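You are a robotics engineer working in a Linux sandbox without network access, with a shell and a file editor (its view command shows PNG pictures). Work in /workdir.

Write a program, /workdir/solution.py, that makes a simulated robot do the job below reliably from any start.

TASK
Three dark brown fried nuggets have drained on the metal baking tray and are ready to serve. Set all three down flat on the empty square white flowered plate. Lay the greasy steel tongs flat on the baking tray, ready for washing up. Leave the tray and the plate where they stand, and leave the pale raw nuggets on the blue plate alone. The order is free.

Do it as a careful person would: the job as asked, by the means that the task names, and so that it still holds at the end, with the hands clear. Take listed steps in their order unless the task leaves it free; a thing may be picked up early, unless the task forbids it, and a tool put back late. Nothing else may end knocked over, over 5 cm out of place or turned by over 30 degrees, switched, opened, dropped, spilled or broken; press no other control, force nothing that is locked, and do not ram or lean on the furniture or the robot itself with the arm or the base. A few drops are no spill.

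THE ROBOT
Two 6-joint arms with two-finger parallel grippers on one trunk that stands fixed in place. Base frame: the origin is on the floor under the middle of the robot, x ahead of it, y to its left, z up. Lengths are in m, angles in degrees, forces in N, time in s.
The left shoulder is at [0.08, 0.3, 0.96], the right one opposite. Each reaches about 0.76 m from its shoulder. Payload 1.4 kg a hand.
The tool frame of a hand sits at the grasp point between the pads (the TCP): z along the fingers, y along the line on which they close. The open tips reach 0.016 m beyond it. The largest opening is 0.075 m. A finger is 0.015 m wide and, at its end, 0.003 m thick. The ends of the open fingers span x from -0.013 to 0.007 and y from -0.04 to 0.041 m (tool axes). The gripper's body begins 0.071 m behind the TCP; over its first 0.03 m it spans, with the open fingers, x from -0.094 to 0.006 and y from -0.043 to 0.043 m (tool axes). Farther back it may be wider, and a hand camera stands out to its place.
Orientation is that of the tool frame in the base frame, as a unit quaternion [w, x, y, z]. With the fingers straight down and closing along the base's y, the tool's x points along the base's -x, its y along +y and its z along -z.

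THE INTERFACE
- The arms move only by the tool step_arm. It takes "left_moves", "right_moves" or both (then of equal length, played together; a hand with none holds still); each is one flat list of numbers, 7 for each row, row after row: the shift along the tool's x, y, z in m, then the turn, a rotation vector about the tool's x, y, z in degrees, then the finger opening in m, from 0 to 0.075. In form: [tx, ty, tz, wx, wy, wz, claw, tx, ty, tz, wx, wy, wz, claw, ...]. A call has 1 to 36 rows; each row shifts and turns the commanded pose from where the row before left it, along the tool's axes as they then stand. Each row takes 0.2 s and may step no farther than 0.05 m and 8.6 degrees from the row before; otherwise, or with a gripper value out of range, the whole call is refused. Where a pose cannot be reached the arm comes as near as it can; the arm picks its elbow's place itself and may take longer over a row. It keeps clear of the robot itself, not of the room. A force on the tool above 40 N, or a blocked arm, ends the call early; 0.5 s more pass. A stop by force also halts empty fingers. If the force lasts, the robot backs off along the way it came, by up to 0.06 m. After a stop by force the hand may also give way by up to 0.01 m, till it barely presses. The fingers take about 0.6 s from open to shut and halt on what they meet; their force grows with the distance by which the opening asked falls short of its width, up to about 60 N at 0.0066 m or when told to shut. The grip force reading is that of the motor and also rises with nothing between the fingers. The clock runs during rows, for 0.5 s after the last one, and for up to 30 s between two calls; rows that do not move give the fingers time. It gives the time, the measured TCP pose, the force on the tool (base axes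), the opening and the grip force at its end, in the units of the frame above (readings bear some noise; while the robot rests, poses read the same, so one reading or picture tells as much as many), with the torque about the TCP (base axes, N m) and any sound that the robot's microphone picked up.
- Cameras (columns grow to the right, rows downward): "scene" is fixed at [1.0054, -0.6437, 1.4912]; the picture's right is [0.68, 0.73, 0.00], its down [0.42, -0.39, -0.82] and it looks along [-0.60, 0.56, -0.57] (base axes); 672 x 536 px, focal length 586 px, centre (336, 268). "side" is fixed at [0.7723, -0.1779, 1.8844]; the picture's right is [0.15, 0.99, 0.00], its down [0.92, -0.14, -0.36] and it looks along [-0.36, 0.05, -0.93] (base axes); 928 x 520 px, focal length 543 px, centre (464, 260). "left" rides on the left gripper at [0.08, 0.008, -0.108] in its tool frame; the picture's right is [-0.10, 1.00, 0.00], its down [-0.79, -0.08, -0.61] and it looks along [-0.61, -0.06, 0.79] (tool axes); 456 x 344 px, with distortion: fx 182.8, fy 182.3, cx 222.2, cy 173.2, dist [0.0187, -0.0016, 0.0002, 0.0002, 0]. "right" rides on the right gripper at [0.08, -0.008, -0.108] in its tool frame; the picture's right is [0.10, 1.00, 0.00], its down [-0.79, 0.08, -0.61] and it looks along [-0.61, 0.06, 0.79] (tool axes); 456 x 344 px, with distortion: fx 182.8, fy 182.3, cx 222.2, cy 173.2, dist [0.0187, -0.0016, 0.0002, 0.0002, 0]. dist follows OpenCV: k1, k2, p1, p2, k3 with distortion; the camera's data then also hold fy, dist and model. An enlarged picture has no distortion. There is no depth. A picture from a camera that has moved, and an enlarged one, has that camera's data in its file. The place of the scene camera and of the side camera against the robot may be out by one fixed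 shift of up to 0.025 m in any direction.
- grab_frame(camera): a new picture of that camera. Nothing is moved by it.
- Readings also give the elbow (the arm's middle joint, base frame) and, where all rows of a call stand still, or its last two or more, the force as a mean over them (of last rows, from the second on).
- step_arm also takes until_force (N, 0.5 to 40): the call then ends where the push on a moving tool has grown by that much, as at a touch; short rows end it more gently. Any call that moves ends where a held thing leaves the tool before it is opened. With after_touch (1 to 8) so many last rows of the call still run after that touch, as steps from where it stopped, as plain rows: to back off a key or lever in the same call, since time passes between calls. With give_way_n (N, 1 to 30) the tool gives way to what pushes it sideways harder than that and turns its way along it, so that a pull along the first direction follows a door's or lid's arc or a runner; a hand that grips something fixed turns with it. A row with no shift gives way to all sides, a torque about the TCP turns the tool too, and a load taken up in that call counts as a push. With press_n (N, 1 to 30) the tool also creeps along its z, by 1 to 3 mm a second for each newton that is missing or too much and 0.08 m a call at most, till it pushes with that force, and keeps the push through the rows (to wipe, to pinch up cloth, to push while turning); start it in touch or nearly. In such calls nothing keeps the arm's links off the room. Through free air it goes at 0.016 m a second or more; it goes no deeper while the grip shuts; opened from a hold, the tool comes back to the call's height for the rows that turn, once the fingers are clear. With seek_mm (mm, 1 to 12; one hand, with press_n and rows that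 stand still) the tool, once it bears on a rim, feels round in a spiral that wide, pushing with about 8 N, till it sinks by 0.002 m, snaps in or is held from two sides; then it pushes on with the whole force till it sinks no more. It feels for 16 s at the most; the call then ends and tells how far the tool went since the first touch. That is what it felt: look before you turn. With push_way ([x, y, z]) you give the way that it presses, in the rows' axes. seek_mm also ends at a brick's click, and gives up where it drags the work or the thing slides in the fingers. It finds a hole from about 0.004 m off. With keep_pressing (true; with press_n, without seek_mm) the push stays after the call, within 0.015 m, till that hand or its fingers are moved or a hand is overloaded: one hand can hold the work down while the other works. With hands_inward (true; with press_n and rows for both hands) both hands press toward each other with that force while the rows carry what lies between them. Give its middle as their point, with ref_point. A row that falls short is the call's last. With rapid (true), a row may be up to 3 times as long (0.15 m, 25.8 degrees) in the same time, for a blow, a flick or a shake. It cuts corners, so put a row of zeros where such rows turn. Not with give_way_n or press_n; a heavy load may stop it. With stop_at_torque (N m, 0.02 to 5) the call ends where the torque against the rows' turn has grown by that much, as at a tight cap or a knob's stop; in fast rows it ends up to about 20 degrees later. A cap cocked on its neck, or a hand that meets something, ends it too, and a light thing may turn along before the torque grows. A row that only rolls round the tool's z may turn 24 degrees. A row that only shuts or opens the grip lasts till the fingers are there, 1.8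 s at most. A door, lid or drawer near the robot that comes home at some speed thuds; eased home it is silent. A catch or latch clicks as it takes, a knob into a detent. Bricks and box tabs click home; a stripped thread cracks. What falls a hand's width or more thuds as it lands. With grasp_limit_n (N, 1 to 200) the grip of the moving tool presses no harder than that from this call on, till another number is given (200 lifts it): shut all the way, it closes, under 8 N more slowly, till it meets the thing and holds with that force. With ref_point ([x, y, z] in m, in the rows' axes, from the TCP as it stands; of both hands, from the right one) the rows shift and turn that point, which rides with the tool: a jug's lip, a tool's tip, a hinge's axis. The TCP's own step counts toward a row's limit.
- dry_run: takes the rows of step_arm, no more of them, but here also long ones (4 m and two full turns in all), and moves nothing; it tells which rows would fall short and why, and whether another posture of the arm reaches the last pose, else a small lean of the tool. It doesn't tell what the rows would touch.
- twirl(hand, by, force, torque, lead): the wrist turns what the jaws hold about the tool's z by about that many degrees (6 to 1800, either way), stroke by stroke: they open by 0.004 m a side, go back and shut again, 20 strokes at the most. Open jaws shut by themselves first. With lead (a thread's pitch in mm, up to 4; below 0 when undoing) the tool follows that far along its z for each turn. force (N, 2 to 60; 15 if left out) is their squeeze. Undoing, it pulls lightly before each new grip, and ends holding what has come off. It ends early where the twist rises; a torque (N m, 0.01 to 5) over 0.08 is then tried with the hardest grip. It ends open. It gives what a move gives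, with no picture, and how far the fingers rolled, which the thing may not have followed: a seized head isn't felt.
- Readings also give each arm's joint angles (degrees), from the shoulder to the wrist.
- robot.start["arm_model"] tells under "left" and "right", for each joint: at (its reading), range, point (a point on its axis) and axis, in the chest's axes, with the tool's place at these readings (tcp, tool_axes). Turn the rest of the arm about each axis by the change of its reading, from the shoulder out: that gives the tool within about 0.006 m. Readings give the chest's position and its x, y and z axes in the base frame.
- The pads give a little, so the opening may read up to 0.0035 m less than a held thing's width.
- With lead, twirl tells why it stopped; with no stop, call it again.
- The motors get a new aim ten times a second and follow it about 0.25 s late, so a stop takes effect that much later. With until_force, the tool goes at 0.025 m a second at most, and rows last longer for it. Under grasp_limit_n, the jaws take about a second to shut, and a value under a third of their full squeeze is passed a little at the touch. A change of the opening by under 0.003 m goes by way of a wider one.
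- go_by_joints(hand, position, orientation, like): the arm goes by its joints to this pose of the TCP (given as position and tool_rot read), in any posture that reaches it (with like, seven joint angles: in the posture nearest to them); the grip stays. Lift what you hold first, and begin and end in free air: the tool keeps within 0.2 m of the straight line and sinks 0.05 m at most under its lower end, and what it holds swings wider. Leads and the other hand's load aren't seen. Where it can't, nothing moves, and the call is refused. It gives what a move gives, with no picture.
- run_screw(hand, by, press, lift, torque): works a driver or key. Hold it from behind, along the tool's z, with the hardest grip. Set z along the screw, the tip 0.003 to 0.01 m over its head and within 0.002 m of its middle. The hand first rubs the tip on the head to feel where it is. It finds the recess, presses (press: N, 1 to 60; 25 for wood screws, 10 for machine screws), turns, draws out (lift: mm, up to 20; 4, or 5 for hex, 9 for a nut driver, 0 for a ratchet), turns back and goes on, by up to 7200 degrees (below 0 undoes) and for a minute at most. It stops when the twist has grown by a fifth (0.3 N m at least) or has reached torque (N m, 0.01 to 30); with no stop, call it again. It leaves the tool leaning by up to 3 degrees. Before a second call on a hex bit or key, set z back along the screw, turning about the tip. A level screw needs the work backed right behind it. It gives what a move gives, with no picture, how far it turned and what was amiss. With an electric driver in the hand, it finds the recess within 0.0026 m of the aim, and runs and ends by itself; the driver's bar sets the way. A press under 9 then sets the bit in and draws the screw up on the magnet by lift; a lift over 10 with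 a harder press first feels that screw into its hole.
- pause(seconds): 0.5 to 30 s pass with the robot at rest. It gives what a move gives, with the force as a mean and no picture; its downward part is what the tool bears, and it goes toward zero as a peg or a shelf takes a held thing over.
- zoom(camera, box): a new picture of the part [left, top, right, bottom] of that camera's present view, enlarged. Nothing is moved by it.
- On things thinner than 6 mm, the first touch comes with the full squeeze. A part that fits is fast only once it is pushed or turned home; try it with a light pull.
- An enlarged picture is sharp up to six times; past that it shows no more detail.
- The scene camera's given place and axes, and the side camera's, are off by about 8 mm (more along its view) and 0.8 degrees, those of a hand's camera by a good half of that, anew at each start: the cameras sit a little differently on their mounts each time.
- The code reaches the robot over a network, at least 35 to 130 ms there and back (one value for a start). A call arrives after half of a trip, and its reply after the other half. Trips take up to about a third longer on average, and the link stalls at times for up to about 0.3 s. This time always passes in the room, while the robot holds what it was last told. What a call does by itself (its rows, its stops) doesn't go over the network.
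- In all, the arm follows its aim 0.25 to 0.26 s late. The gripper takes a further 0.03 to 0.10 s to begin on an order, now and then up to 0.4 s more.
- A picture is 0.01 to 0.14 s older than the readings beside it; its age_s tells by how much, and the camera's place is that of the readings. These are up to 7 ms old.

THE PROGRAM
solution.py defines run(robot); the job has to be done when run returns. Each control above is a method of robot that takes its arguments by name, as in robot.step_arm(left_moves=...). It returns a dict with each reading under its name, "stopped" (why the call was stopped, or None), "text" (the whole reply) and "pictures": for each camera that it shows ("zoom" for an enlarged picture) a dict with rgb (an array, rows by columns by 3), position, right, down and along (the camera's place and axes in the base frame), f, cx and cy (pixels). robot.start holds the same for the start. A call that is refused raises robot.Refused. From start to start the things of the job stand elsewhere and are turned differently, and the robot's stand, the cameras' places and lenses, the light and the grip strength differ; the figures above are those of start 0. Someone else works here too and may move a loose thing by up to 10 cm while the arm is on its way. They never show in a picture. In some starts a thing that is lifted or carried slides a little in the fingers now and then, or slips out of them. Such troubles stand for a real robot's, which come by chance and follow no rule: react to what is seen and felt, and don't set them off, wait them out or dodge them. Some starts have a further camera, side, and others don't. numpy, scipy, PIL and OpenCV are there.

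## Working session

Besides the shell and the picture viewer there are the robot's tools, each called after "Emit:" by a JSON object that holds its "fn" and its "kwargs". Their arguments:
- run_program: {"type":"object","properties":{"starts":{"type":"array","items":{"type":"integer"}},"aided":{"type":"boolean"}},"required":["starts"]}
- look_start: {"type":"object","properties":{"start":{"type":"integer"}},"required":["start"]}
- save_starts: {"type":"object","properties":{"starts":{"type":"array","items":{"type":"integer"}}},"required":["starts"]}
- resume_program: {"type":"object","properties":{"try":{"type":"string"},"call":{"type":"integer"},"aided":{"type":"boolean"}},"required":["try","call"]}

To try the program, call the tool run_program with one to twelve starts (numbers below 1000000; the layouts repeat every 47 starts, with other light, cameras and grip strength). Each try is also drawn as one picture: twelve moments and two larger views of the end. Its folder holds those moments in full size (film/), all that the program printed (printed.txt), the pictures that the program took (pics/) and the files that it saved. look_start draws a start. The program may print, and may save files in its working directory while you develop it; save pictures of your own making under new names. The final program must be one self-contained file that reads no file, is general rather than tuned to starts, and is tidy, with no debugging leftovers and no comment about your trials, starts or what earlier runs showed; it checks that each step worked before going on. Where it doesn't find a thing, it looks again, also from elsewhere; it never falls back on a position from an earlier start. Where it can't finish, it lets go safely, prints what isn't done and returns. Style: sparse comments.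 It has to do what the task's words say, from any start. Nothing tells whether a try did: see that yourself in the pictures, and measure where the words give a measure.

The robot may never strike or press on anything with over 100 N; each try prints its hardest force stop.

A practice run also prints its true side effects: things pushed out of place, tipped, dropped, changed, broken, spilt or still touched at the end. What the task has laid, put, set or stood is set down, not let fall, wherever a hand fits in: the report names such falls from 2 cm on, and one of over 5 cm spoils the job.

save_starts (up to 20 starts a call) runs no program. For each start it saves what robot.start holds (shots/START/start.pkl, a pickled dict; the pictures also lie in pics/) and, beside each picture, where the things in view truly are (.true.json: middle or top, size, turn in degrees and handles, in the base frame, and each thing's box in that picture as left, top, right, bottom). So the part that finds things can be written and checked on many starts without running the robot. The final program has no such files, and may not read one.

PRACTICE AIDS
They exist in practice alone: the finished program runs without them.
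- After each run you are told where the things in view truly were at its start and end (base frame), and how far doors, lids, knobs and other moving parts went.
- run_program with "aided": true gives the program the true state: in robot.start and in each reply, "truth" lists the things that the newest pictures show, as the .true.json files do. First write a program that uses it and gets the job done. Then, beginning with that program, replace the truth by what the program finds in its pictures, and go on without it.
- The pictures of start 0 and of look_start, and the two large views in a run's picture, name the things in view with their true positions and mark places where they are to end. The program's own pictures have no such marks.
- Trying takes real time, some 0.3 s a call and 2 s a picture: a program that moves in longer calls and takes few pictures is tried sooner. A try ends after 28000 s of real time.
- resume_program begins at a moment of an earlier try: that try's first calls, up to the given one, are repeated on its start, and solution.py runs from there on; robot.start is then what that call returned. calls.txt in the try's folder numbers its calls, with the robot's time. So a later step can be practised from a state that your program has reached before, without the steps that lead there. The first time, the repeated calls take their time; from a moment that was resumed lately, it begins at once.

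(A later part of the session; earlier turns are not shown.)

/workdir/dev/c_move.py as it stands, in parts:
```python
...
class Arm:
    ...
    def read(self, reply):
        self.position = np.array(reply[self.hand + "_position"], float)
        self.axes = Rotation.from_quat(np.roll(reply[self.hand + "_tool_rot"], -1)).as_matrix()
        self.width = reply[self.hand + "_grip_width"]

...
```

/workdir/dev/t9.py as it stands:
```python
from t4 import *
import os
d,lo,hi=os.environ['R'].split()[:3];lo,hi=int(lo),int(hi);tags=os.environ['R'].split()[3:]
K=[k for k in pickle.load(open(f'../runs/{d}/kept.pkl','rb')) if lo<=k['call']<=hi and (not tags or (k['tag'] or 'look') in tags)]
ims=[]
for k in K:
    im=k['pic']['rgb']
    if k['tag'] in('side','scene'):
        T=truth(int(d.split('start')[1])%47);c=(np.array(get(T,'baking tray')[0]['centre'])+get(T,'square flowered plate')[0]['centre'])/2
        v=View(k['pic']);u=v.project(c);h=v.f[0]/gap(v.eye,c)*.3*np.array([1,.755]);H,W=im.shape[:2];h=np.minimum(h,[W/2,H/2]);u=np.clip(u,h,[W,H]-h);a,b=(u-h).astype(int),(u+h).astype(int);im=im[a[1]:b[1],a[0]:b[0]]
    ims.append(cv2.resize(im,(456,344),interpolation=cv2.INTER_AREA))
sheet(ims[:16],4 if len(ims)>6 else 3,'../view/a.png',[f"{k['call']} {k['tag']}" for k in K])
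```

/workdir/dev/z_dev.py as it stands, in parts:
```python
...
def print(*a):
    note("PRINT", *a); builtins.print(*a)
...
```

View /workdir/view/a.png

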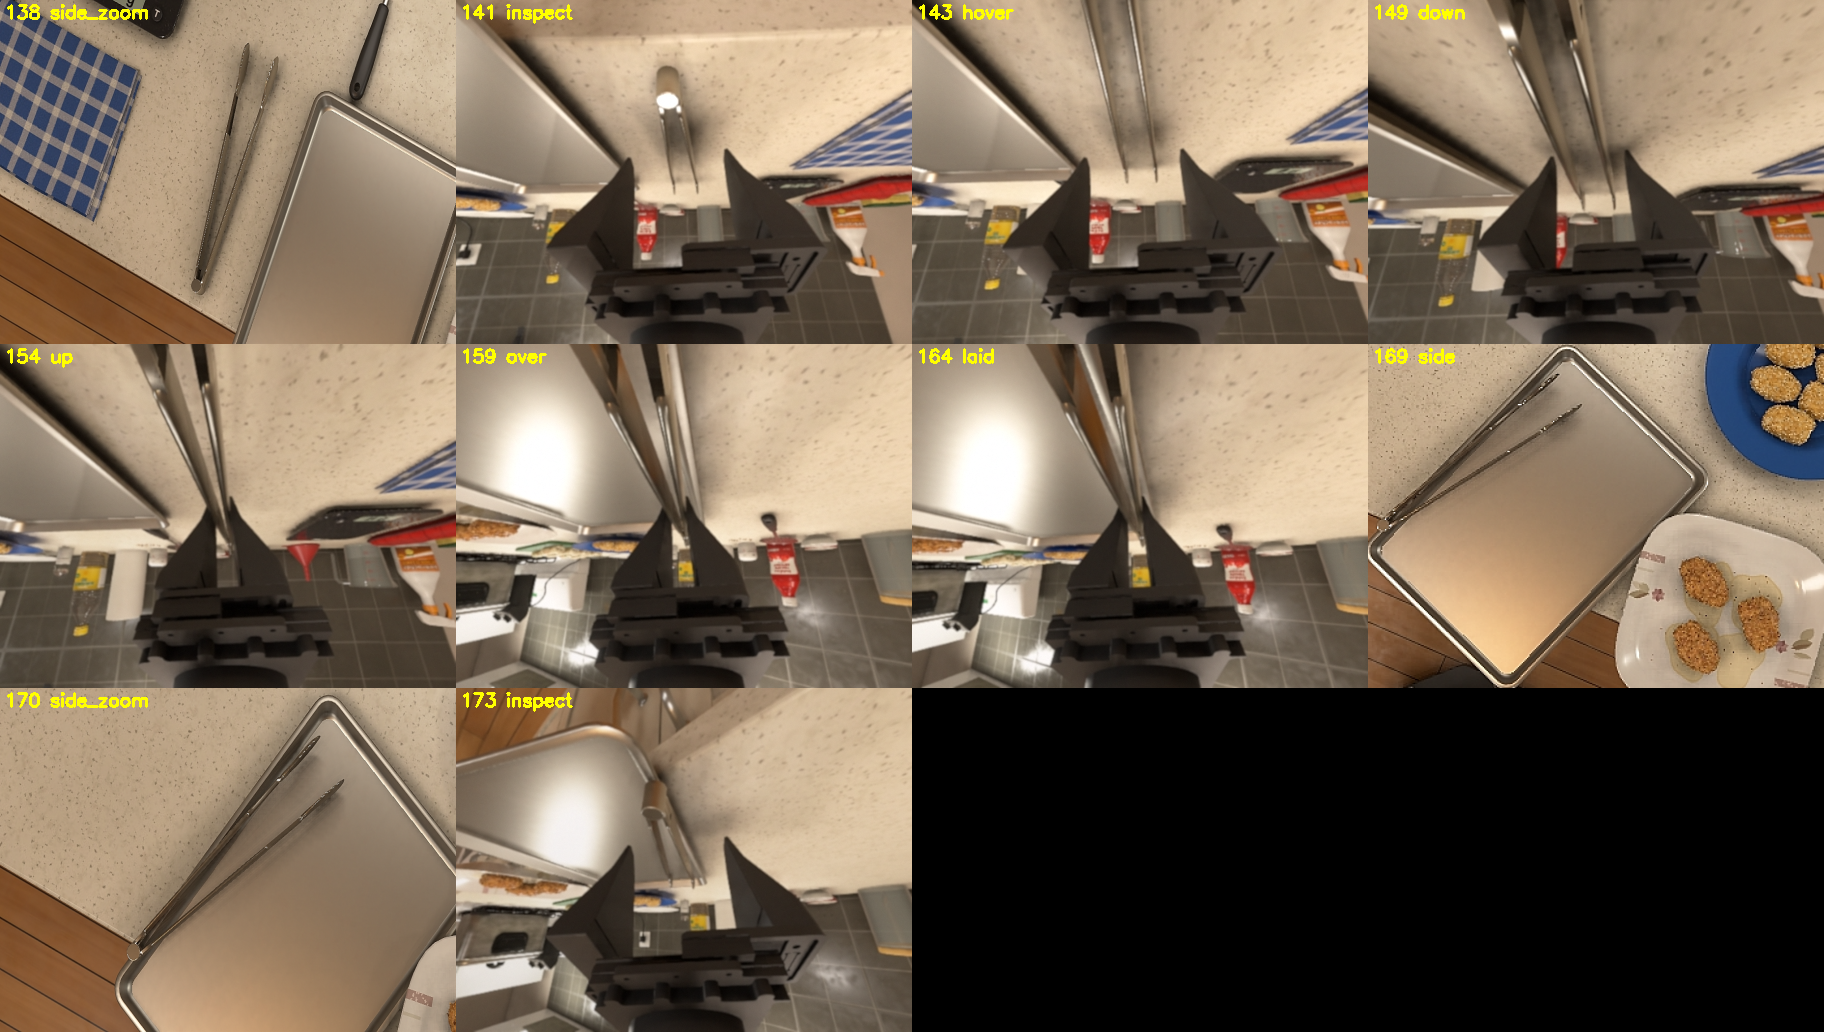

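```bash
cd /workdir/dev; cat > t12.py <<'E'
import glob,re,os
for d in sorted(glob.glob('/workdir/runs/01[0-3]_*')):
    if not os.path.exists(d+'/log.txt'): continue
    L=open(d+'/log.txt').read().splitlines(); last=None; o=[]
    for l in L:
        l=re.sub(r'\s+',' ',l).replace('[ ','[')
        if m:=re.search(r'settled (\d) \[(.*?)\] \[(.*?)\] aim \[(.*?)\]',l): last=float(m[4].split()[2])
        if m:=re.search(r'spy (up|over) .* tilt (\d+) z \[(.*?), (.*?)\]',l): o.append('%s%s t%s %.0f/%.0f'%('\n   ' if m[1]=='up' else '->',round(last),m[2],float(m[3])*1000-900,float(m[4])*1000-900))
    print(d[14:],''.join(o).replace('\n',' |'))
E
python3 t12.py; cat ../runs/013_start85/printed.txt | head -20
```

```text
012_start12  |   0 t1 61/95->0 t0 68/100 |   0 t0 60/90->0 t4 58/92 |   0 t1 55/86 |   0 t0 57/88->2 t3 56/91 |   0 t0 55/86->14 t1 53/85 |   0 t1 56/88->10 t1 54/86 |   26 t3 38/80->9 t7 43/99
012_start38  |   0 t0 62/93->0 t1 62/95 |   12 t1 58/91->0 t1 63/96 |   0 t0 59/89->-1 t0 60/90 |   0 t14 42/91->0 t14 40/90 |   0 t1 58/89->0 t1 56/88 |   0 t1 59/90->-3 t1 55/87 |   0 t1 56/88->13 t1 55/87 |   0 t1 56/87->-2 t1 54/86 |   0 t1 56/87->0 t1 56/87 |   0 t1 57/88->-3 t1 53/84 |   0 t1 56/87->0 t1 57/88 |   0 t0 56/87->0 t1 54/85 |   0 t1 55/87->-2 t1 56/87 |   0 t1 57/88->-3 t0 55/86 |   30 t10 41/104->30 t10 41/101
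012_start40  |   0 t0 59/92->-3 t2 70/104 |   0 t0 62/92->-3 t1 63/94 |   0 t0 63/94->-3 t5 61/98 |   22 t9 42/98->29 t8 42/96
013_start54  |   0 t0 61/94->-1 t6 67/108 |   0 t0 61/91->1 t3 63/96 |   0 t0 61/92->0 t3 53/87 |   30 t6 41/99->28 t7 44/104
013_start61  |   0 t1 61/94->0 t1 65/98 |   0 t1 57/88->0 t6 50/88 |   0 t0 58/88->0 t1 62/93 |   0 t1 58/89->5 t2 56/89 |   0 t0 59/90->4 t1 63/94 |   10 t2 44/83->19 t3 46/85 |   22 t2 57/91->25 t3 50/92 |   5 t4 62/101->4 t1 55/91
013_start71  |   0 t1 63/96->0 t1 66/99 |   0 t0 62/93->0 t6 60/98 |   0 t0 59/89->0 t1 61/92 |   0 t1 59/90->9 t2 50/84 |   0 t1 60/91->8 t1 57/88 |   23 t2 47/86->24 t3 52/91
013_start85  |   0 t0 61/93->-3 t1 63/96 |   0 t0 59/90->-4 t0 60/90 |   0 t0 63/94->0 t1 61/93 |   30 t9 37/96->30 t10 38/97
013_start86  |   0 t1 54/87->-3 t3 62/97 |   0 t1 59/90->0 t8 49/90 |   0 t1 53/84->0 t2 58/90 |   11 t1 38/70->11 t2 52/86 |   0 t1 60/91->13 t1 66/97 |   16 t1 38/73->25 t2 42/81 |   30 t3 40/86->30 t5 37/91
013_start89  |   0 t0 59/91->0 t2 69/103 |   0 t0 62/92->-1 t1 62/92 |   0 t1 60/92->-3 t2 58/91 |   30 t9 43/109->30 t9 45/111
Looking again: the right hand was stopped: stopped in row 8 (right hand): the held thing left the tool; the commanded pose is now the measured one
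True True
```

```bash
cd /workdir/dev; for s in 012_start38 012_start40 013_start54 013_start85 013_start89 013_start86; do echo == $s; sed -n '/TONGS/,$p' ../runs/$s/log.txt | grep "PLAN\|spy\|hover\|STOP\|settled" | sed -n '/hover/,/spy laid/p' | head -12 | cut -c1-170 | sed 's/  */ /g'; grep -B1 -A0 "settled" ../runs/$s/log.txt >/dev/null; sed -n '/TONGS/,$p' ../runs/$s/log.txt | grep PLAN | sed -n 2p| sed 's/  */ /g'; done
```

```text
== 012_start38
[332 562s] hover [0.002 0.002] 0.276 0.499 0.002 [ 0.001 -1.87 -0.193]
[335 567s] settled 1 [0.122 1.022 1.174] [0.078 0.107 0.116] aim [ 2.332 1.852 10.176]
[338 570s] settled 1 [-1.039 -0.5 -4.326] [ 0.07 -0.689 0.373] aim [ 0.876 0.275 -1.101]
[339 570s] spy down true - read TCP [106.8 60.2 -8.9] yaw 24.0 tilt 1 z [0.91, 0.945]
[343 577s] settled 1 [ 0.061 0.4 -0.426] [-0.206 -0.222 0.016] aim [ 6.461 -2.4 30. ]
[344 577s] spy up true - read TCP [118.9 32.1 -2. ] yaw 11.0 tilt 10 z [0.941, 1.004]
[348 584s] settled 3 [-1.13 1.092 0.771] [ 0.064 -0.202 0.105] aim [ 9.609 -6.724 30. ]
[349 584s] spy over true - read TCP [110. -49.2 -5.4] yaw -28.0 tilt 10 z [0.941, 1.001]
[353 589s] settled 2 [-4.03 3.492 -7.329] [ 0.485 -1.457 0.394] aim [ 2.687 1.344 -5.515]
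[354 589s] spy laid true - read TCP [109.1 -50.8 -9.5] yaw -29.0 tilt 9 z [0.911, 0.954]
[329 557s] PLAN left 26.138 pick [0.659 0.077 0.933] [13.811 52. -8. ] skew -8 place [ 0.539 -0.067 0.937] [-25.082 52. -8. ] grip at -0.135
== 012_start40
[84 163s] hover [-0.003 -0.001] 0.826 0.594 0.001 [ 0.005 1.066 -2.522]
[87 168s] settled 1 [-0.978 0.948 -0.421] [-0.066 -0.171 0.149] aim [ 0.568 -1.78 8.279]
[90 172s] settled 1 [ 0.551 -0.087 -4.321] [ 0.005 -0.434 -0.003] aim [ 0.392 -1.805 1.415]
[91 172s] spy down true - read TCP [127.4 6.9 -12.8] yaw -175.0 tilt 1 z [0.91, 0.945]
[97 181s] settled 3 [0.051 1.013 0.579] [ 0.166 -0.255 -0.04 ] aim [ 6.952 -3.16 22.479]
[98 181s] spy up true - read TCP [126.9 6. -7.9] yaw 177.0 tilt 9 z [0.942, 0.998]
[101 188s] settled 2 [-1.551 1.773 1.343] [-0.018 -0.011 0.041] aim [ 5.799 -8.655 28.786]
[102 188s] spy over true - read TCP [117.6 -48.2 -10.7] yaw 152.0 tilt 8 z [0.942, 0.996]
[106 194s] settled 2 [-1.851 4.273 -9.057] [ 0.544 -1.351 0.781] aim [ 5.296 3.136 -9.842]
[107 194s] spy laid true - read TCP [114.3 -51.7 -15.1] yaw 151.0 tilt 9 z [0.914, 0.953]
[82 158s] PLAN left 22.637 pick [0.666 0.057 0.933] [ 0.413 52. -8. ] skew -4 place [ 0.492 -0.141 0.937] [-24.553 52. -8. ] grip at 0.135
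== 013_start54
[90 173s] hover [ 0.001 -0. ] -0.075 0.507 -0.0 [ 0.003 0.055 -1.278]
[92 177s] settled 0 [ 0.359 1.154 -1.779] [-0.056 -0.214 -0.467] aim [-0.618 -1.216 9.411]
[95 181s] settled 1 [-0.79 0.302 -4.579] [ 0.171 -0.703 0.335] aim [ 1.259 -2.158 0.675]
[96 181s] spy down true - read TCP [128.3 28.6 -10.1] yaw 7.0 tilt 1 z [0.91, 0.945]
[101 189s] settled 2 [-0.39 0.702 2.221] [-0.021 0.102 -0.248] aim [ 8.319 -0.996 30. ]
[102 189s] spy up true - read TCP [130.7 14. -3.3] yaw 1.0 tilt 6 z [0.941, 0.999]
[105 195s] settled 2 [-0.354 0.589 -0.341] [ 0.252 -0.368 0.113] aim [ 8.592 -7.922 28.219]
[106 195s] spy over true - read TCP [117.4 -52.9 -2.5] yaw -29.0 tilt 7 z [0.944, 1.004]
[110 200s] settled 2 [-2.954 2.589 -7.041] [ 0.229 -1.165 0.458] aim [ 5.175 -1.067 -3.243]
[111 200s] spy laid true - read TCP [115.8 -54.9 -8.2] yaw -30.0 tilt 5 z [0.912, 0.953]
[87 168s] PLAN left 7.179 pick [0.636 0.102 0.933] [ 4.423 46. -4. ] skew 0 place [ 0.478 -0.017 0.937] [-26.179 46. -4. ] grip at -0.135
== 013_start85
[102 198s] hover [0. 0.] -0.113 0.435 0.001 [-0.004 -0.886 -0.538]
[105 203s] settled 1 [ 0.858 -0.644 0.364] [-0.088 0.206 -0.049] aim [3.903 3.731 9.866]
[108 207s] settled 1 [-1.1 0.336 -4.736] [ 0.202 -1.04 0.514] aim [ 1.961 1.859 -3.643]
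[109 207s] spy down true - read TCP [102.8 60. -8.3] yaw 24.0 tilt 1 z [0.91, 0.945]
[113 213s] settled 1 [ 1.6 -0.264 1.864] [-0.307 0.413 -0.789] aim [ 8. -0.164 30. ]
[114 213s] spy up true - read TCP [115.5 31.4 -4.7] yaw 11.0 tilt 9 z [0.937, 0.996]
[118 220s] settled 3 [-0.296 0.453 2.113] [ 0.072 -0.159 -0.056] aim [11.813 -4.84 30. ]
[119 220s] spy over true - read TCP [108.6 -43.5 -5.9] yaw -26.0 tilt 10 z [0.938, 0.997]
[123 225s] settled 2 [-3.596 3.553 -8.287] [ 0.3 -1.563 0.497] aim [ 4.629 3.773 -9.047]
[124 225s] spy laid true - read TCP [108.3 -45.4 -9.3] yaw -27.0 tilt 9 z [0.911, 0.954]
[92 183s] PLAN left 17.484 pick [0.644 0.073 0.933] [12.825 49. -8. ] skew -8 place [ 0.532 -0.059 0.937] [-23.891 49. -8. ] grip at -0.135
== 013_start89
[85 159s] hover [0.001 0.004] 0.286 0.545 0.003 [-0.003 0.709 0.376]
[87 163s] settled 0 [-0.256 1.348 -0.411] [-0.085 0.058 0.299] aim [1.728 1.656 8.32 ]
[89 166s] settled 1 [-1.08 -0.152 -2.411] [-0.036 -0.545 0.001] aim [1.592 0.452 4.998]
[90 166s] spy down true - read TCP [135.5 -9.9 -5.8] yaw -7.0 tilt 1 z [0.91, 0.945]
[95 173s] settled 2 [-0.48 0.448 1.489] [-0.134 -0.303 0.164] aim [ 9.44 -3.804 30. ]
[96 173s] spy up true - read TCP [134.1 -17.3 4.1] yaw -11.0 tilt 9 z [0.943, 1.009]
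[100 180s] settled 3 [-1.581 1.004 -0.278] [-0.127 -0.596 0.239] aim [ 8.456 -6.987 30. ]
[101 180s] spy over true - read TCP [122.9 -55.7 2.5] yaw -28.0 tilt 9 z [0.945, 1.011]
[105 185s] settled 2 [-1.981 2.604 -6.178] [ 0.208 -0.903 0.369] aim [ 7.231 -0.97 -1.114]
[106 185s] spy laid true - read TCP [120.5 -60.1 -6.4] yaw -29.0 tilt 7 z [0.911, 0.954]
[82 154s] PLAN left 12.78 pick [0.667 0.086 0.933] [-7.652 49. -8. ] skew 0 place [ 0.521 -0.067 0.937] [-24.323 49. -8. ] grip at -0.135
== 013_start86
[193 364s] hover [0.004 0.005] 0.203 0.566 0.005 [ 0.017 1.413 -1.14 ]
[196 368s] settled 1 [ 0.415 -0.519 -1.094] [0.23 0.188 0.175] aim [-0.814 -0.736 13.018]
[199 372s] settled 1 [-2.585 0.281 -8.094] [ 0.172 -1.476 0.569] aim [ 1.432 -0.894 -3.665]
[200 372s] spy down true - read TCP [ 38.8 27.1 -16.8] yaw 18.0 tilt 1 z [0.91, 0.945]
[204 378s] settled 1 [0.615 0.081 4.006] [ 0.139 0.529 -0.111] aim [ 6.315 -0.019 16.006]
[205 378s] spy up true - read TCP [ 43. 14.9 -18.7] yaw 13.0 tilt 1 z [0.938, 0.973]
[210 385s] settled 3 [-0.818 -0.283 -0.809] [-0.083 -0.024 -0.078] aim [ 5.73 -3.433 24.963]
[211 385s] spy over true - read TCP [ 38.8 -14.1 -22.6] yaw -30.0 tilt 2 z [0.942, 0.981]
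[215 391s] settled 2 [ -4.418 2.417 -10.509] [-0.026 -1.503 -0.032] aim [ -9.74 2.334 -12. ]
[216 391s] spy laid true - read TCP [ 40.2 -12.4 -18.3] yaw -30.0 tilt 2 z [0.917, 0.949]
[231 429s] hover [0.007 0.002] -0.567 0.586 0.002 [ 0.011 4.737 -1.343]
[237 437s] settled 3 [ 0.169 -0.362 0.825] [ 0.155 -1.797 -0.424] aim [14.659 -3.695 22.257]
[190 358s] PLAN left 1.819 pick [0.637 0.275 0.932] [16.927 40. 0. ] skew 0 place [0.607 0.107 0.936] [-25.204 40. 0. ] grip at -0.068
```

```bash
cd /workdir/dev; R="012_* 013_*" python3 sumry.py | grep -v "^   @" | cut -c1-250; R="013_start86" python3 sumry.py | cut -c1-250
```

```text
012_start12 
   Tside 0.46/0.58 m-145 Pl2.5(1,40,0) i[16,-9]2/0.55 Pl2.7(4,43,0) h[-2,0]-0/0.54 d[72,13,-10] w13 w13 w13 
   Tside 0.66/0.65 m29 <<True True>> END cpu 108.602
012_start38 
   Tside 0.53/0.69 m-227 Pl26.0(15,52,-8) i[4,-6]-2/0.52 Pl26.1(14,52,-8) h[2,2]0/0.50 d[107,60,-9] w15 w15 w15 
   Tside 0.63/0.64 m29 <<False True>> END cpu 105.564
012_start40 
   Tside 0.59/0.62 m-168 Pl16.8(-3,49,-8) i[-6,12]-1/0.64 Pl22.6(0,52,-8) h[-3,-1]1/0.59 d[127,7,-13] w7 w7 w7 
   Tside 0.66/0.64 m23 <<True True>> END cpu 54.361
013_start54 
   Tside 0.45/0.65 m-143 Pl7.5(6,46,-8) i[3,-5]-2/0.55 Pl7.2(4,46,-4) h[1,-0]-0/0.51 d[128,29,-10] w15 w15 w15 
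   Tside 0.59/0.61 m30 <<True True>> END cpu 53.782
013_start61 
   Tside 0.59/0.59 m-143 Pl0.9(4,37,0) i[13,-5]-1/0.62 Pl1.2(4,37,0) h[8,2]-0/0.55 d[25,12,-11] w12 w12 w12 
   Tside 0.62/0.63 m-26 Pl0.7(-30,34,0) i[26,-12]2/0.47 Pl1.0(-28,37,0) h[0,-3]0/0.58 d[4,16,-3] w13 w13 w11 
   Tside 0.54/0.57 m-76 Pl0.9(-55,37,0) i[33,-15]0/0.44 Pl1.2(-54,37,0) i[-10,2]-1/0.33 Pl1.2(-55,37,0) h[3,0]1/0.68 d[25,-12,-4] w13 w13 w13 
   Tside 0.66/0.73 m12 <<True True>> END cpu 124.121
013_start71 
   Tside 0.49/0.67 m-194 Pl1.5(25,40,0) i[-1,-6]1/0.61 Pl1.7(25,43,0) h[2,4]0/0.64 d[32,24,-4] w12 w12 w13 
   Tside 0.63/0.60 m28 <<True True>> END cpu 76.621
013_start85 
   Tside 0.37/0.47 m-213 Pl11.7(20,46,-8) i[32,-13]-3/0.51 Pl17.5(13,49,-8) i[19,2]1/0.46 Pl27.9(14,52,-8) h[0,0]-0/0.43 d[103,60,-8] w15 w15 w15 
   Tside 0.73/0.61 m21 <<True True>> END cpu 59.761
013_start86 
   Tside 0.61/0.63 m-182 Pl1.6(18,37,0) i[13,-9]-1/0.68 Pl1.8(17,40,0) h[4,5]0/0.57 d[39,27,-17] w13 w13 w13 REACH 
   Tside 0.72/0.64 m-2 Pl1.6(-25,43,0) i[-5,-14]-2/0.54 Pl1.6(-27,40,0) h[7,2]-1/0.59 d[43,-8,-16] w13 w13 w13 
   Tside 0.72/0.64 m25 <<True True>> END cpu 117.22
013_start89 
   Tside 0.55/0.62 m-131 Pl16.9(-7,52,0) i[-3,-3]-1/0.57 Pl12.8(-8,49,-8) h[1,4]0/0.55 d[136,-10,-6] w15 w15 w15 
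   Tside 0.67/0.69 m28 <<True True>> END cpu 48.445
013_start86 
   @7 Pr3.1(82,44,-8) s[11,-11,-2]0.81 Pr3.1(74,48,-4) s[2,-3,-1]0.77 d[-7,0,-6] w45 w45 
   @34 Pl3.9(-81,44,4) s[5,-25,3]0.63 <<the nugget may have been moved>> 
   @40 Pl3.8(-81,48,4) s[-2,10,5]0.68 Pl3.8(-81,48,4) s[-1,-0,2]0.64 d[-10,19,-10] w45 w44 
   @65 Pr1.6(-7,44,0) s[-4,10,-4]0.82 Pr1.6(-7,44,0) s[2,-0,-4]0.83 d[-7,5,-6] w47 w47 
   @93 Pl7.3(-61,48,16) s[15,-16,6]0.47 Pl13.6(-61,48,24) s[-0,-6,12]0.49 d[-13,32,-34] <<the left hand was stopped: stopped in row 1 (left hand): the held thing left the tool; the>> 
   @114 Pl12.7(-60,48,24) s[-10,13,12]0.58 Pl6.8(-44,48,12) s[16,-6,8]0.55 Pl13.4(-60,48,24) s[-14,5,10]0.61 Pl7.3(-52,48,16) s[7,1,8]0.58 d[-14,16,-27] w43 w43 
   @157 Pr2.9(65,48,-4) s[-14,19,-4]0.84 <<the nugget may have been moved>> 
   @163 Pr2.9(65,48,0) s[1,1,-4]0.89 d[-6,-3,2] w46 w46 
   @184 
   Tside 0.61/0.63 m-182 Pl1.6(18,37,0) i[13,-9]-1/0.68 Pl1.8(17,40,0) h[4,5]0/0.57 d[39,27,-17] w13 w13 w13 REACH 
   Tside 0.72/0.64 m-2 Pl1.6(-25,43,0) i[-5,-14]-2/0.54 Pl1.6(-27,40,0) h[7,2]-1/0.59 d[43,-8,-16] w13 w13 w13 
   Tside 0.72/0.64 m25 <<True True>> END cpu 117.22
```

```bash
cd /workdir/dev; R="013_start86 92 156" python3 t9.py; sed -n '/^\[93 /,/^\[114 /p' ../runs/013_start86/log.txt | sed 's/  */ /g' | cut -c1-260
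```

```text
[93 173s] view [] side Thing(xy=array([0.656, 0.064]), yaw=-0.07707672178471103, score=0.6273848414421082, lift=0.0)
[93 173s] SCENE tray [0.656 0.064] -0.077 0.627 plate [ 0.661 -0.216] -0.099 0.784 offset [ 0.012 -0.02 -0.005]
[93 173s] nuggets on plate frame [(array([-0.016, 0.259]), -85, 0.92), (array([ 0.013, -0.045]), 49, 0.91), (array([-0.01 , 0.043]), 11, 0.9)]
[93 173s] PLAN left 7.346 pick [0.642 0.042 0.946] [-61.449 48. 16. ] skew 24 place [0.542 0.004 0.946] [-100. 48. 16.] grip at 0.001
[98 188s] settled 3 [-0.771 0.943 -4.683] [ 0.062 -0.472 -0.538] aim [-0.984 -3.628 10.669]
[99 188s] seen [ 0.015 -0.016 0.006] 0.468 0
[99 188s] PLAN left 13.591 pick [0.653 0.024 0.951] [-61.449 48. 24. ] skew 24 place [ 0.553 -0.011 0.951] [-100. 48. 24.] grip at 0.003
[104 194s] settled 3 [-0.484 -0.34 -4.598] [-0.206 -0.331 -0.526] aim [-0.037 -2.661 -5.091]
[105 194s] seen [-0. -0.006 0.012] 0.488 0
[106 196s] settled 0 [0.872 1.711 1.002] [ 0.291 -0.173 0.013] aim [-0.522 -3.002 -9.689]
[109 200s] settled 1 [-0.177 0.169 -6.398] [ 0.158 -0.171 -0.052] aim [ -4.104 6.549 -12. ]
[110 200s] spy down true - read TCP [-13. 32.2 -33.8] yaw -90.0 tilt 0 z [0.918, 0.948]
[111 204s] STOPPED stopped in row 1 (left hand): the held thing left the tool; the commanded pose is now the measured one []
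[111 204s] PRINT Looking again: the left hand was stopped: stopped in row 1 (left hand): the held thing left the tool; the commanded pose is now the measured one
[114 211s] view [] side Thing(xy=array([0.67 , 0.041]), yaw=-0.04826583092706779, score=0.6271668672561646, lift=0.0)
```

View /workdir/view/a.png

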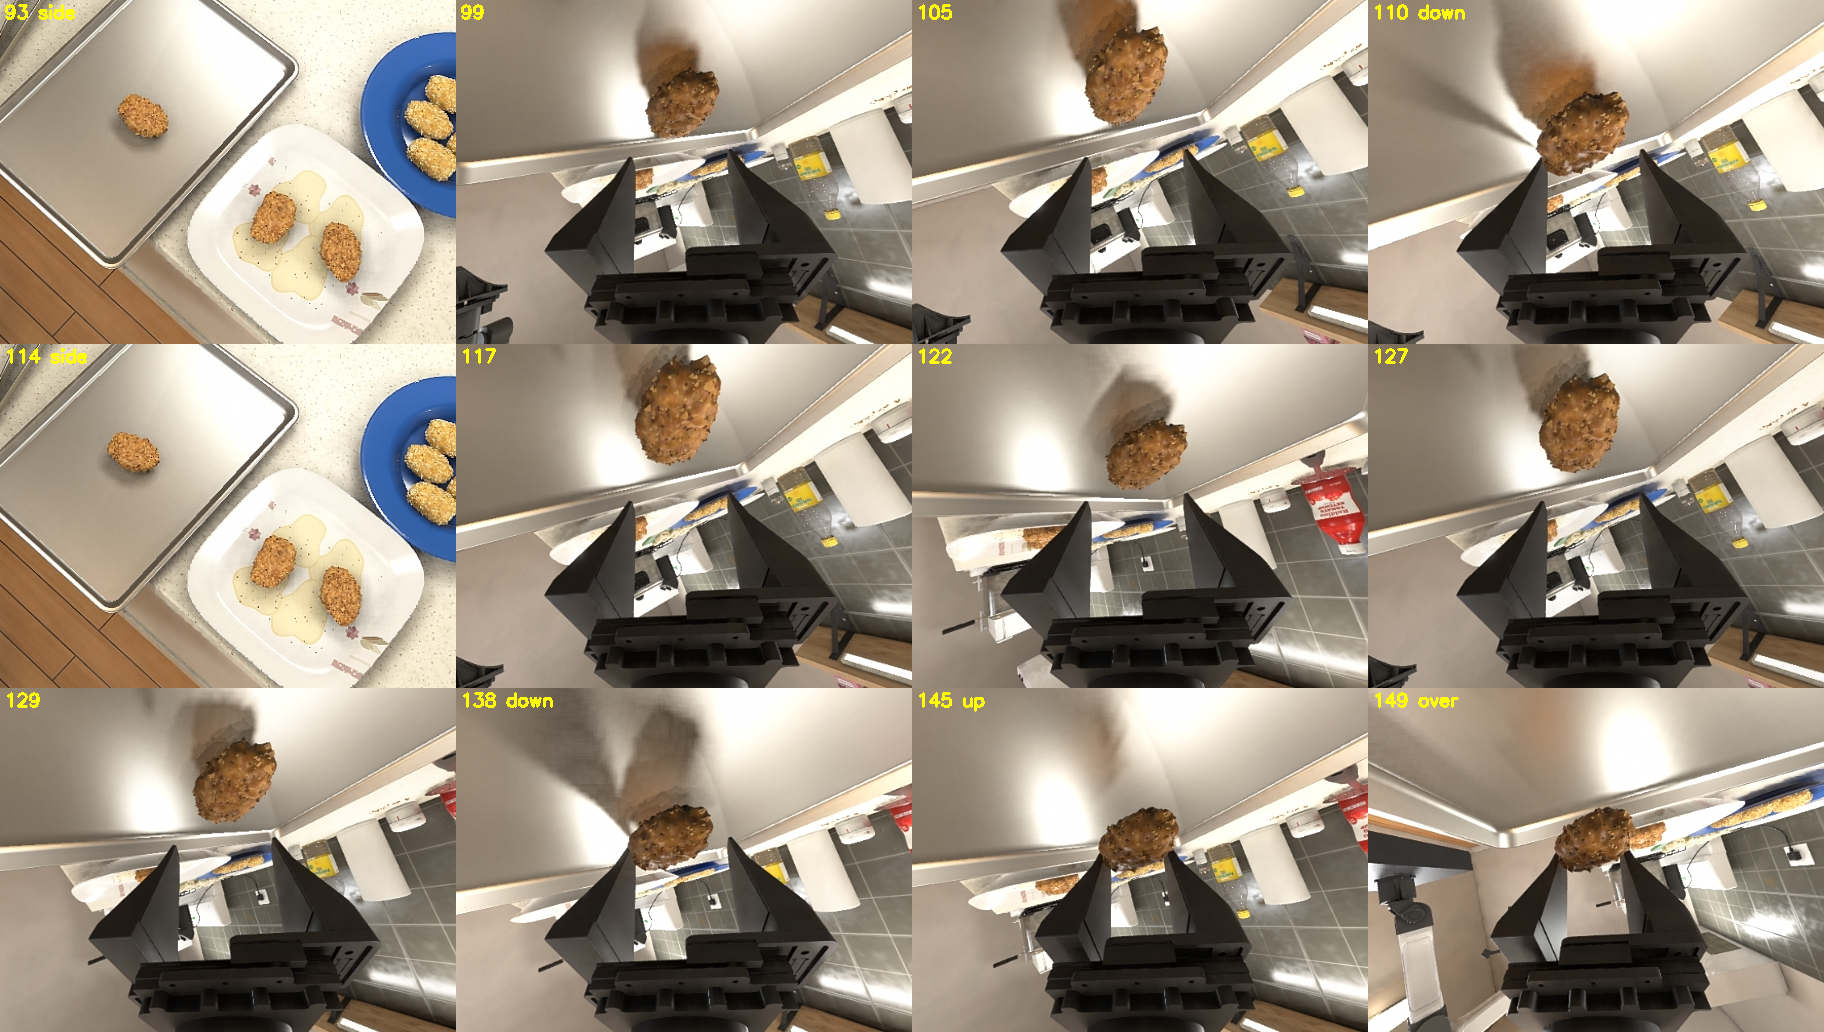

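```bash
cd /workdir/dev; cat t8.py; sed -n 1,40p t4.py; cat common.py
```

```text
from t4 import *
import os
ims=[];L=[];E=[]
for d in sorted(sum([glob.glob(f'../runs/{g}') for g in os.environ['R'].split()],[])):
  last=truth(int(d.split('start')[1])%47);tray,plate=th(get(last,'baking tray')[0]),th(get(last,'square flowered plate')[0])
  for k in pickle.load(open(f'{d}/kept.pkl','rb')):
    if not k['truth']:continue
    if get(k['truth'],'baking tray'):tray=th(get(k['truth'],'baking tray')[0])
    if k['tag'] not in('',):continue
    T=get(k['truth'],'fried chicken nugget');T.sort(key=lambda t:gap(t['centre'][:2],k['position'][:2]))
    v=kview(k);N=[th(t) for t in T];sc=Scene(tray,plate,N);poses=[resting(sc,n) for n in N]
    sh,score,ag=track_nuggets(v,[(m+[.012,-.015,0],a) for m,a in poses]);sh=sh+[.012,-.015,0]
    E.append([*sh*1000,score])
    if score<.65 or abs(sh).max()>.016 or T[0]['tilt']>8:
        print(d[-10:],k['call'],angles_of(k['axes']).round(),(sh*1000).round(),'%.2f'%score,ag,'tilt',T[0]['tilt'],round(np.degrees(np.arccos(poses[0][1][2,2]))),'z',T[0]['centre'][2],poses[0][0][2].round(3))
        ims+=[v.rgb[:220],(track_nuggets.crust[:220]*255).astype(np.uint8)];L+=[k['call'],'']
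print(np.percentile(E,[0,5,50,95,100],axis=0))
if ims:sheet(ims[:16],4,'../view/a.png',L)
import sys;sys.argv=['x']
from ev3 import *
def true_tongs(T):
    t=get(T,'tongs')[0];return Thing(np.array(t['centre'][:2])-0.01*way(t['yaw']+90),t['yaw'],1)
def kview(k):
    v=View(k['pic'],k['shift'])
    if k['clear'] is not None:v.clear=k['clear']
    return v
def overlay(v,g,q=(0,0,0),z=3,size=None,col=(0,255,0),S=None):
    E,w=tongs_edges(g,v.eye,S or TONGS_SHAPE);E=E[w>0]-TONGS_Z*UP
    P=v.project(E@Rotation.from_euler('ZYX',[g.yaw,q[1],q[2]],degrees=True).as_matrix().T+at(g.xy,TONGS_Z+q[0]));H,W=v.clear.shape
    lo=np.clip(P.min((0,1))-12,0,[W-30,H-30]).astype(int);hi=np.clip(P.max((0,1))+12,lo+30,[W,H]).astype(int)
    im=v.rgb[lo[1]:hi[1],lo[0]:hi[0]]
    if size: z=min(size[0]/im.shape[1],size[1]/im.shape[0])
    im=cv2.resize(im,None,fx=z,fy=z,interpolation=cv2.INTER_CUBIC)
    for p in ((P-lo+.5)*z-.5).mean(1): cv2.circle(im,tuple(int(x) for x in np.round(p)),1,col,-1)
    return im
if __name__=='__main__':
  ims=[];L=[]
  for s in (2,23,40):
    for k in pickle.load(open(f'../runs/010_start{s}/kept.pkl','rb')):
        if k['tag'] in('radial','mid'):continue
        v=kview(k);t=true_tongs(k['truth']);t0=time.time()
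        g=fit_tongs(v,t,(.015,.015,3,.015 if k["clear"] is None else .005,1.5,1.5));q=fit_tongs.rest;print(s,k['tag'],local(t,g.xy),'%.1f %.2f'%(g.yaw-t.yaw,g.score),q,time.time()-t0)
        ims.append(overlay(v,g,q,size=(620,440)));L.append(k['tag'])
  sheet(ims,3,'../view/a.png',L)
import pickle, json, glob, os, numpy as np, cv2
def load(s): return pickle.load(open(f'/workdir/shots/{s}/start.pkl','rb'))
def truth(s):
    out=[]
    t=json.load(open(f'/workdir/shots/{s}/pics/000_scene.true.json'))['things']
    return t
def get(t,n): return [x for x in t if x['name']==n]
def sheet(ims,cols,path,labels=None):
    h=max(i.shape[0] for i in ims); w=max(i.shape[1] for i in ims)
    rows=(len(ims)+cols-1)//cols
    S=np.zeros((rows*h,cols*w,3),np.uint8)
    for k,i in enumerate(ims):
        if i.ndim==2: i=np.dstack([i]*3)
        i=np.ascontiguousarray(i.copy())
        if labels is not None: cv2.putText(i,str(labels[k]),(4,18),0,0.6,(255,255,0),2)
        S[k//cols*h:k//cols*h+i.shape[0],k%cols*w:k%cols*w+i.shape[1]]=i
    cv2.imwrite(path,S[...,::-1])
```

```bash
cd /workdir/dev; head -5 ev3.py; R="013_start86" python3 t8.py
```

```text
import sys,time,os
os.environ['OMP_NUM_THREADS']=os.environ['OPENBLAS_NUM_THREADS']='1'
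from common import *
exec(''.join(open(f).read() for f in ('a_head.py','b_see.py','b_tongs.py','c_move.py','d_plan.py')))
np.set_printoptions(precision=3,suppress=True,linewidth=170)
13_start86 37 [-81.  44.   3.] [ 12. -28.   3.] 0.63 0 tilt 0 0 z 0.933 0.934
13_start86 43 [-81.  48.   4.] [ 10. -19.   5.] 0.68 0 tilt 0 0 z 0.933 0.934
13_start86 47 [-81.  48.   4.] [  9. -20.   2.] 0.64 0 tilt 0 0 z 0.933 0.934
13_start86 99 [-62.  48.  17.] [ 21. -24.   6.] 0.48 0 tilt 0 0 z 0.933 0.934
13_start86 105 [-61.  48.  25.] [ 21. -32.  10.] 0.53 0 tilt 0 0 z 0.933 0.934
13_start86 117 [-59.  48.  24.] [ 10. -16.  10.] 0.61 0 tilt 0 0 z 0.933 0.934
13_start86 122 [-43.  48.  12.] [ 27. -22.   6.] 0.56 0 tilt 0 0 z 0.933 0.934
13_start86 127 [-60.  48.  24.] [ 11. -17.  10.] 0.64 0 tilt 0 0 z 0.933 0.934
13_start86 129 [-52.  48.  16.] [ 19. -16.   7.] 0.61 0 tilt 0 0 z 0.933 0.934
[[  4.678 -32.312  -4.      0.479]
 [  5.076 -29.051  -3.72    0.512]
 [ 10.256 -16.084   3.2     0.639]
 [ 22.943   2.779   9.98    0.853]
 [ 26.749   3.316  10.4     0.883]]
```

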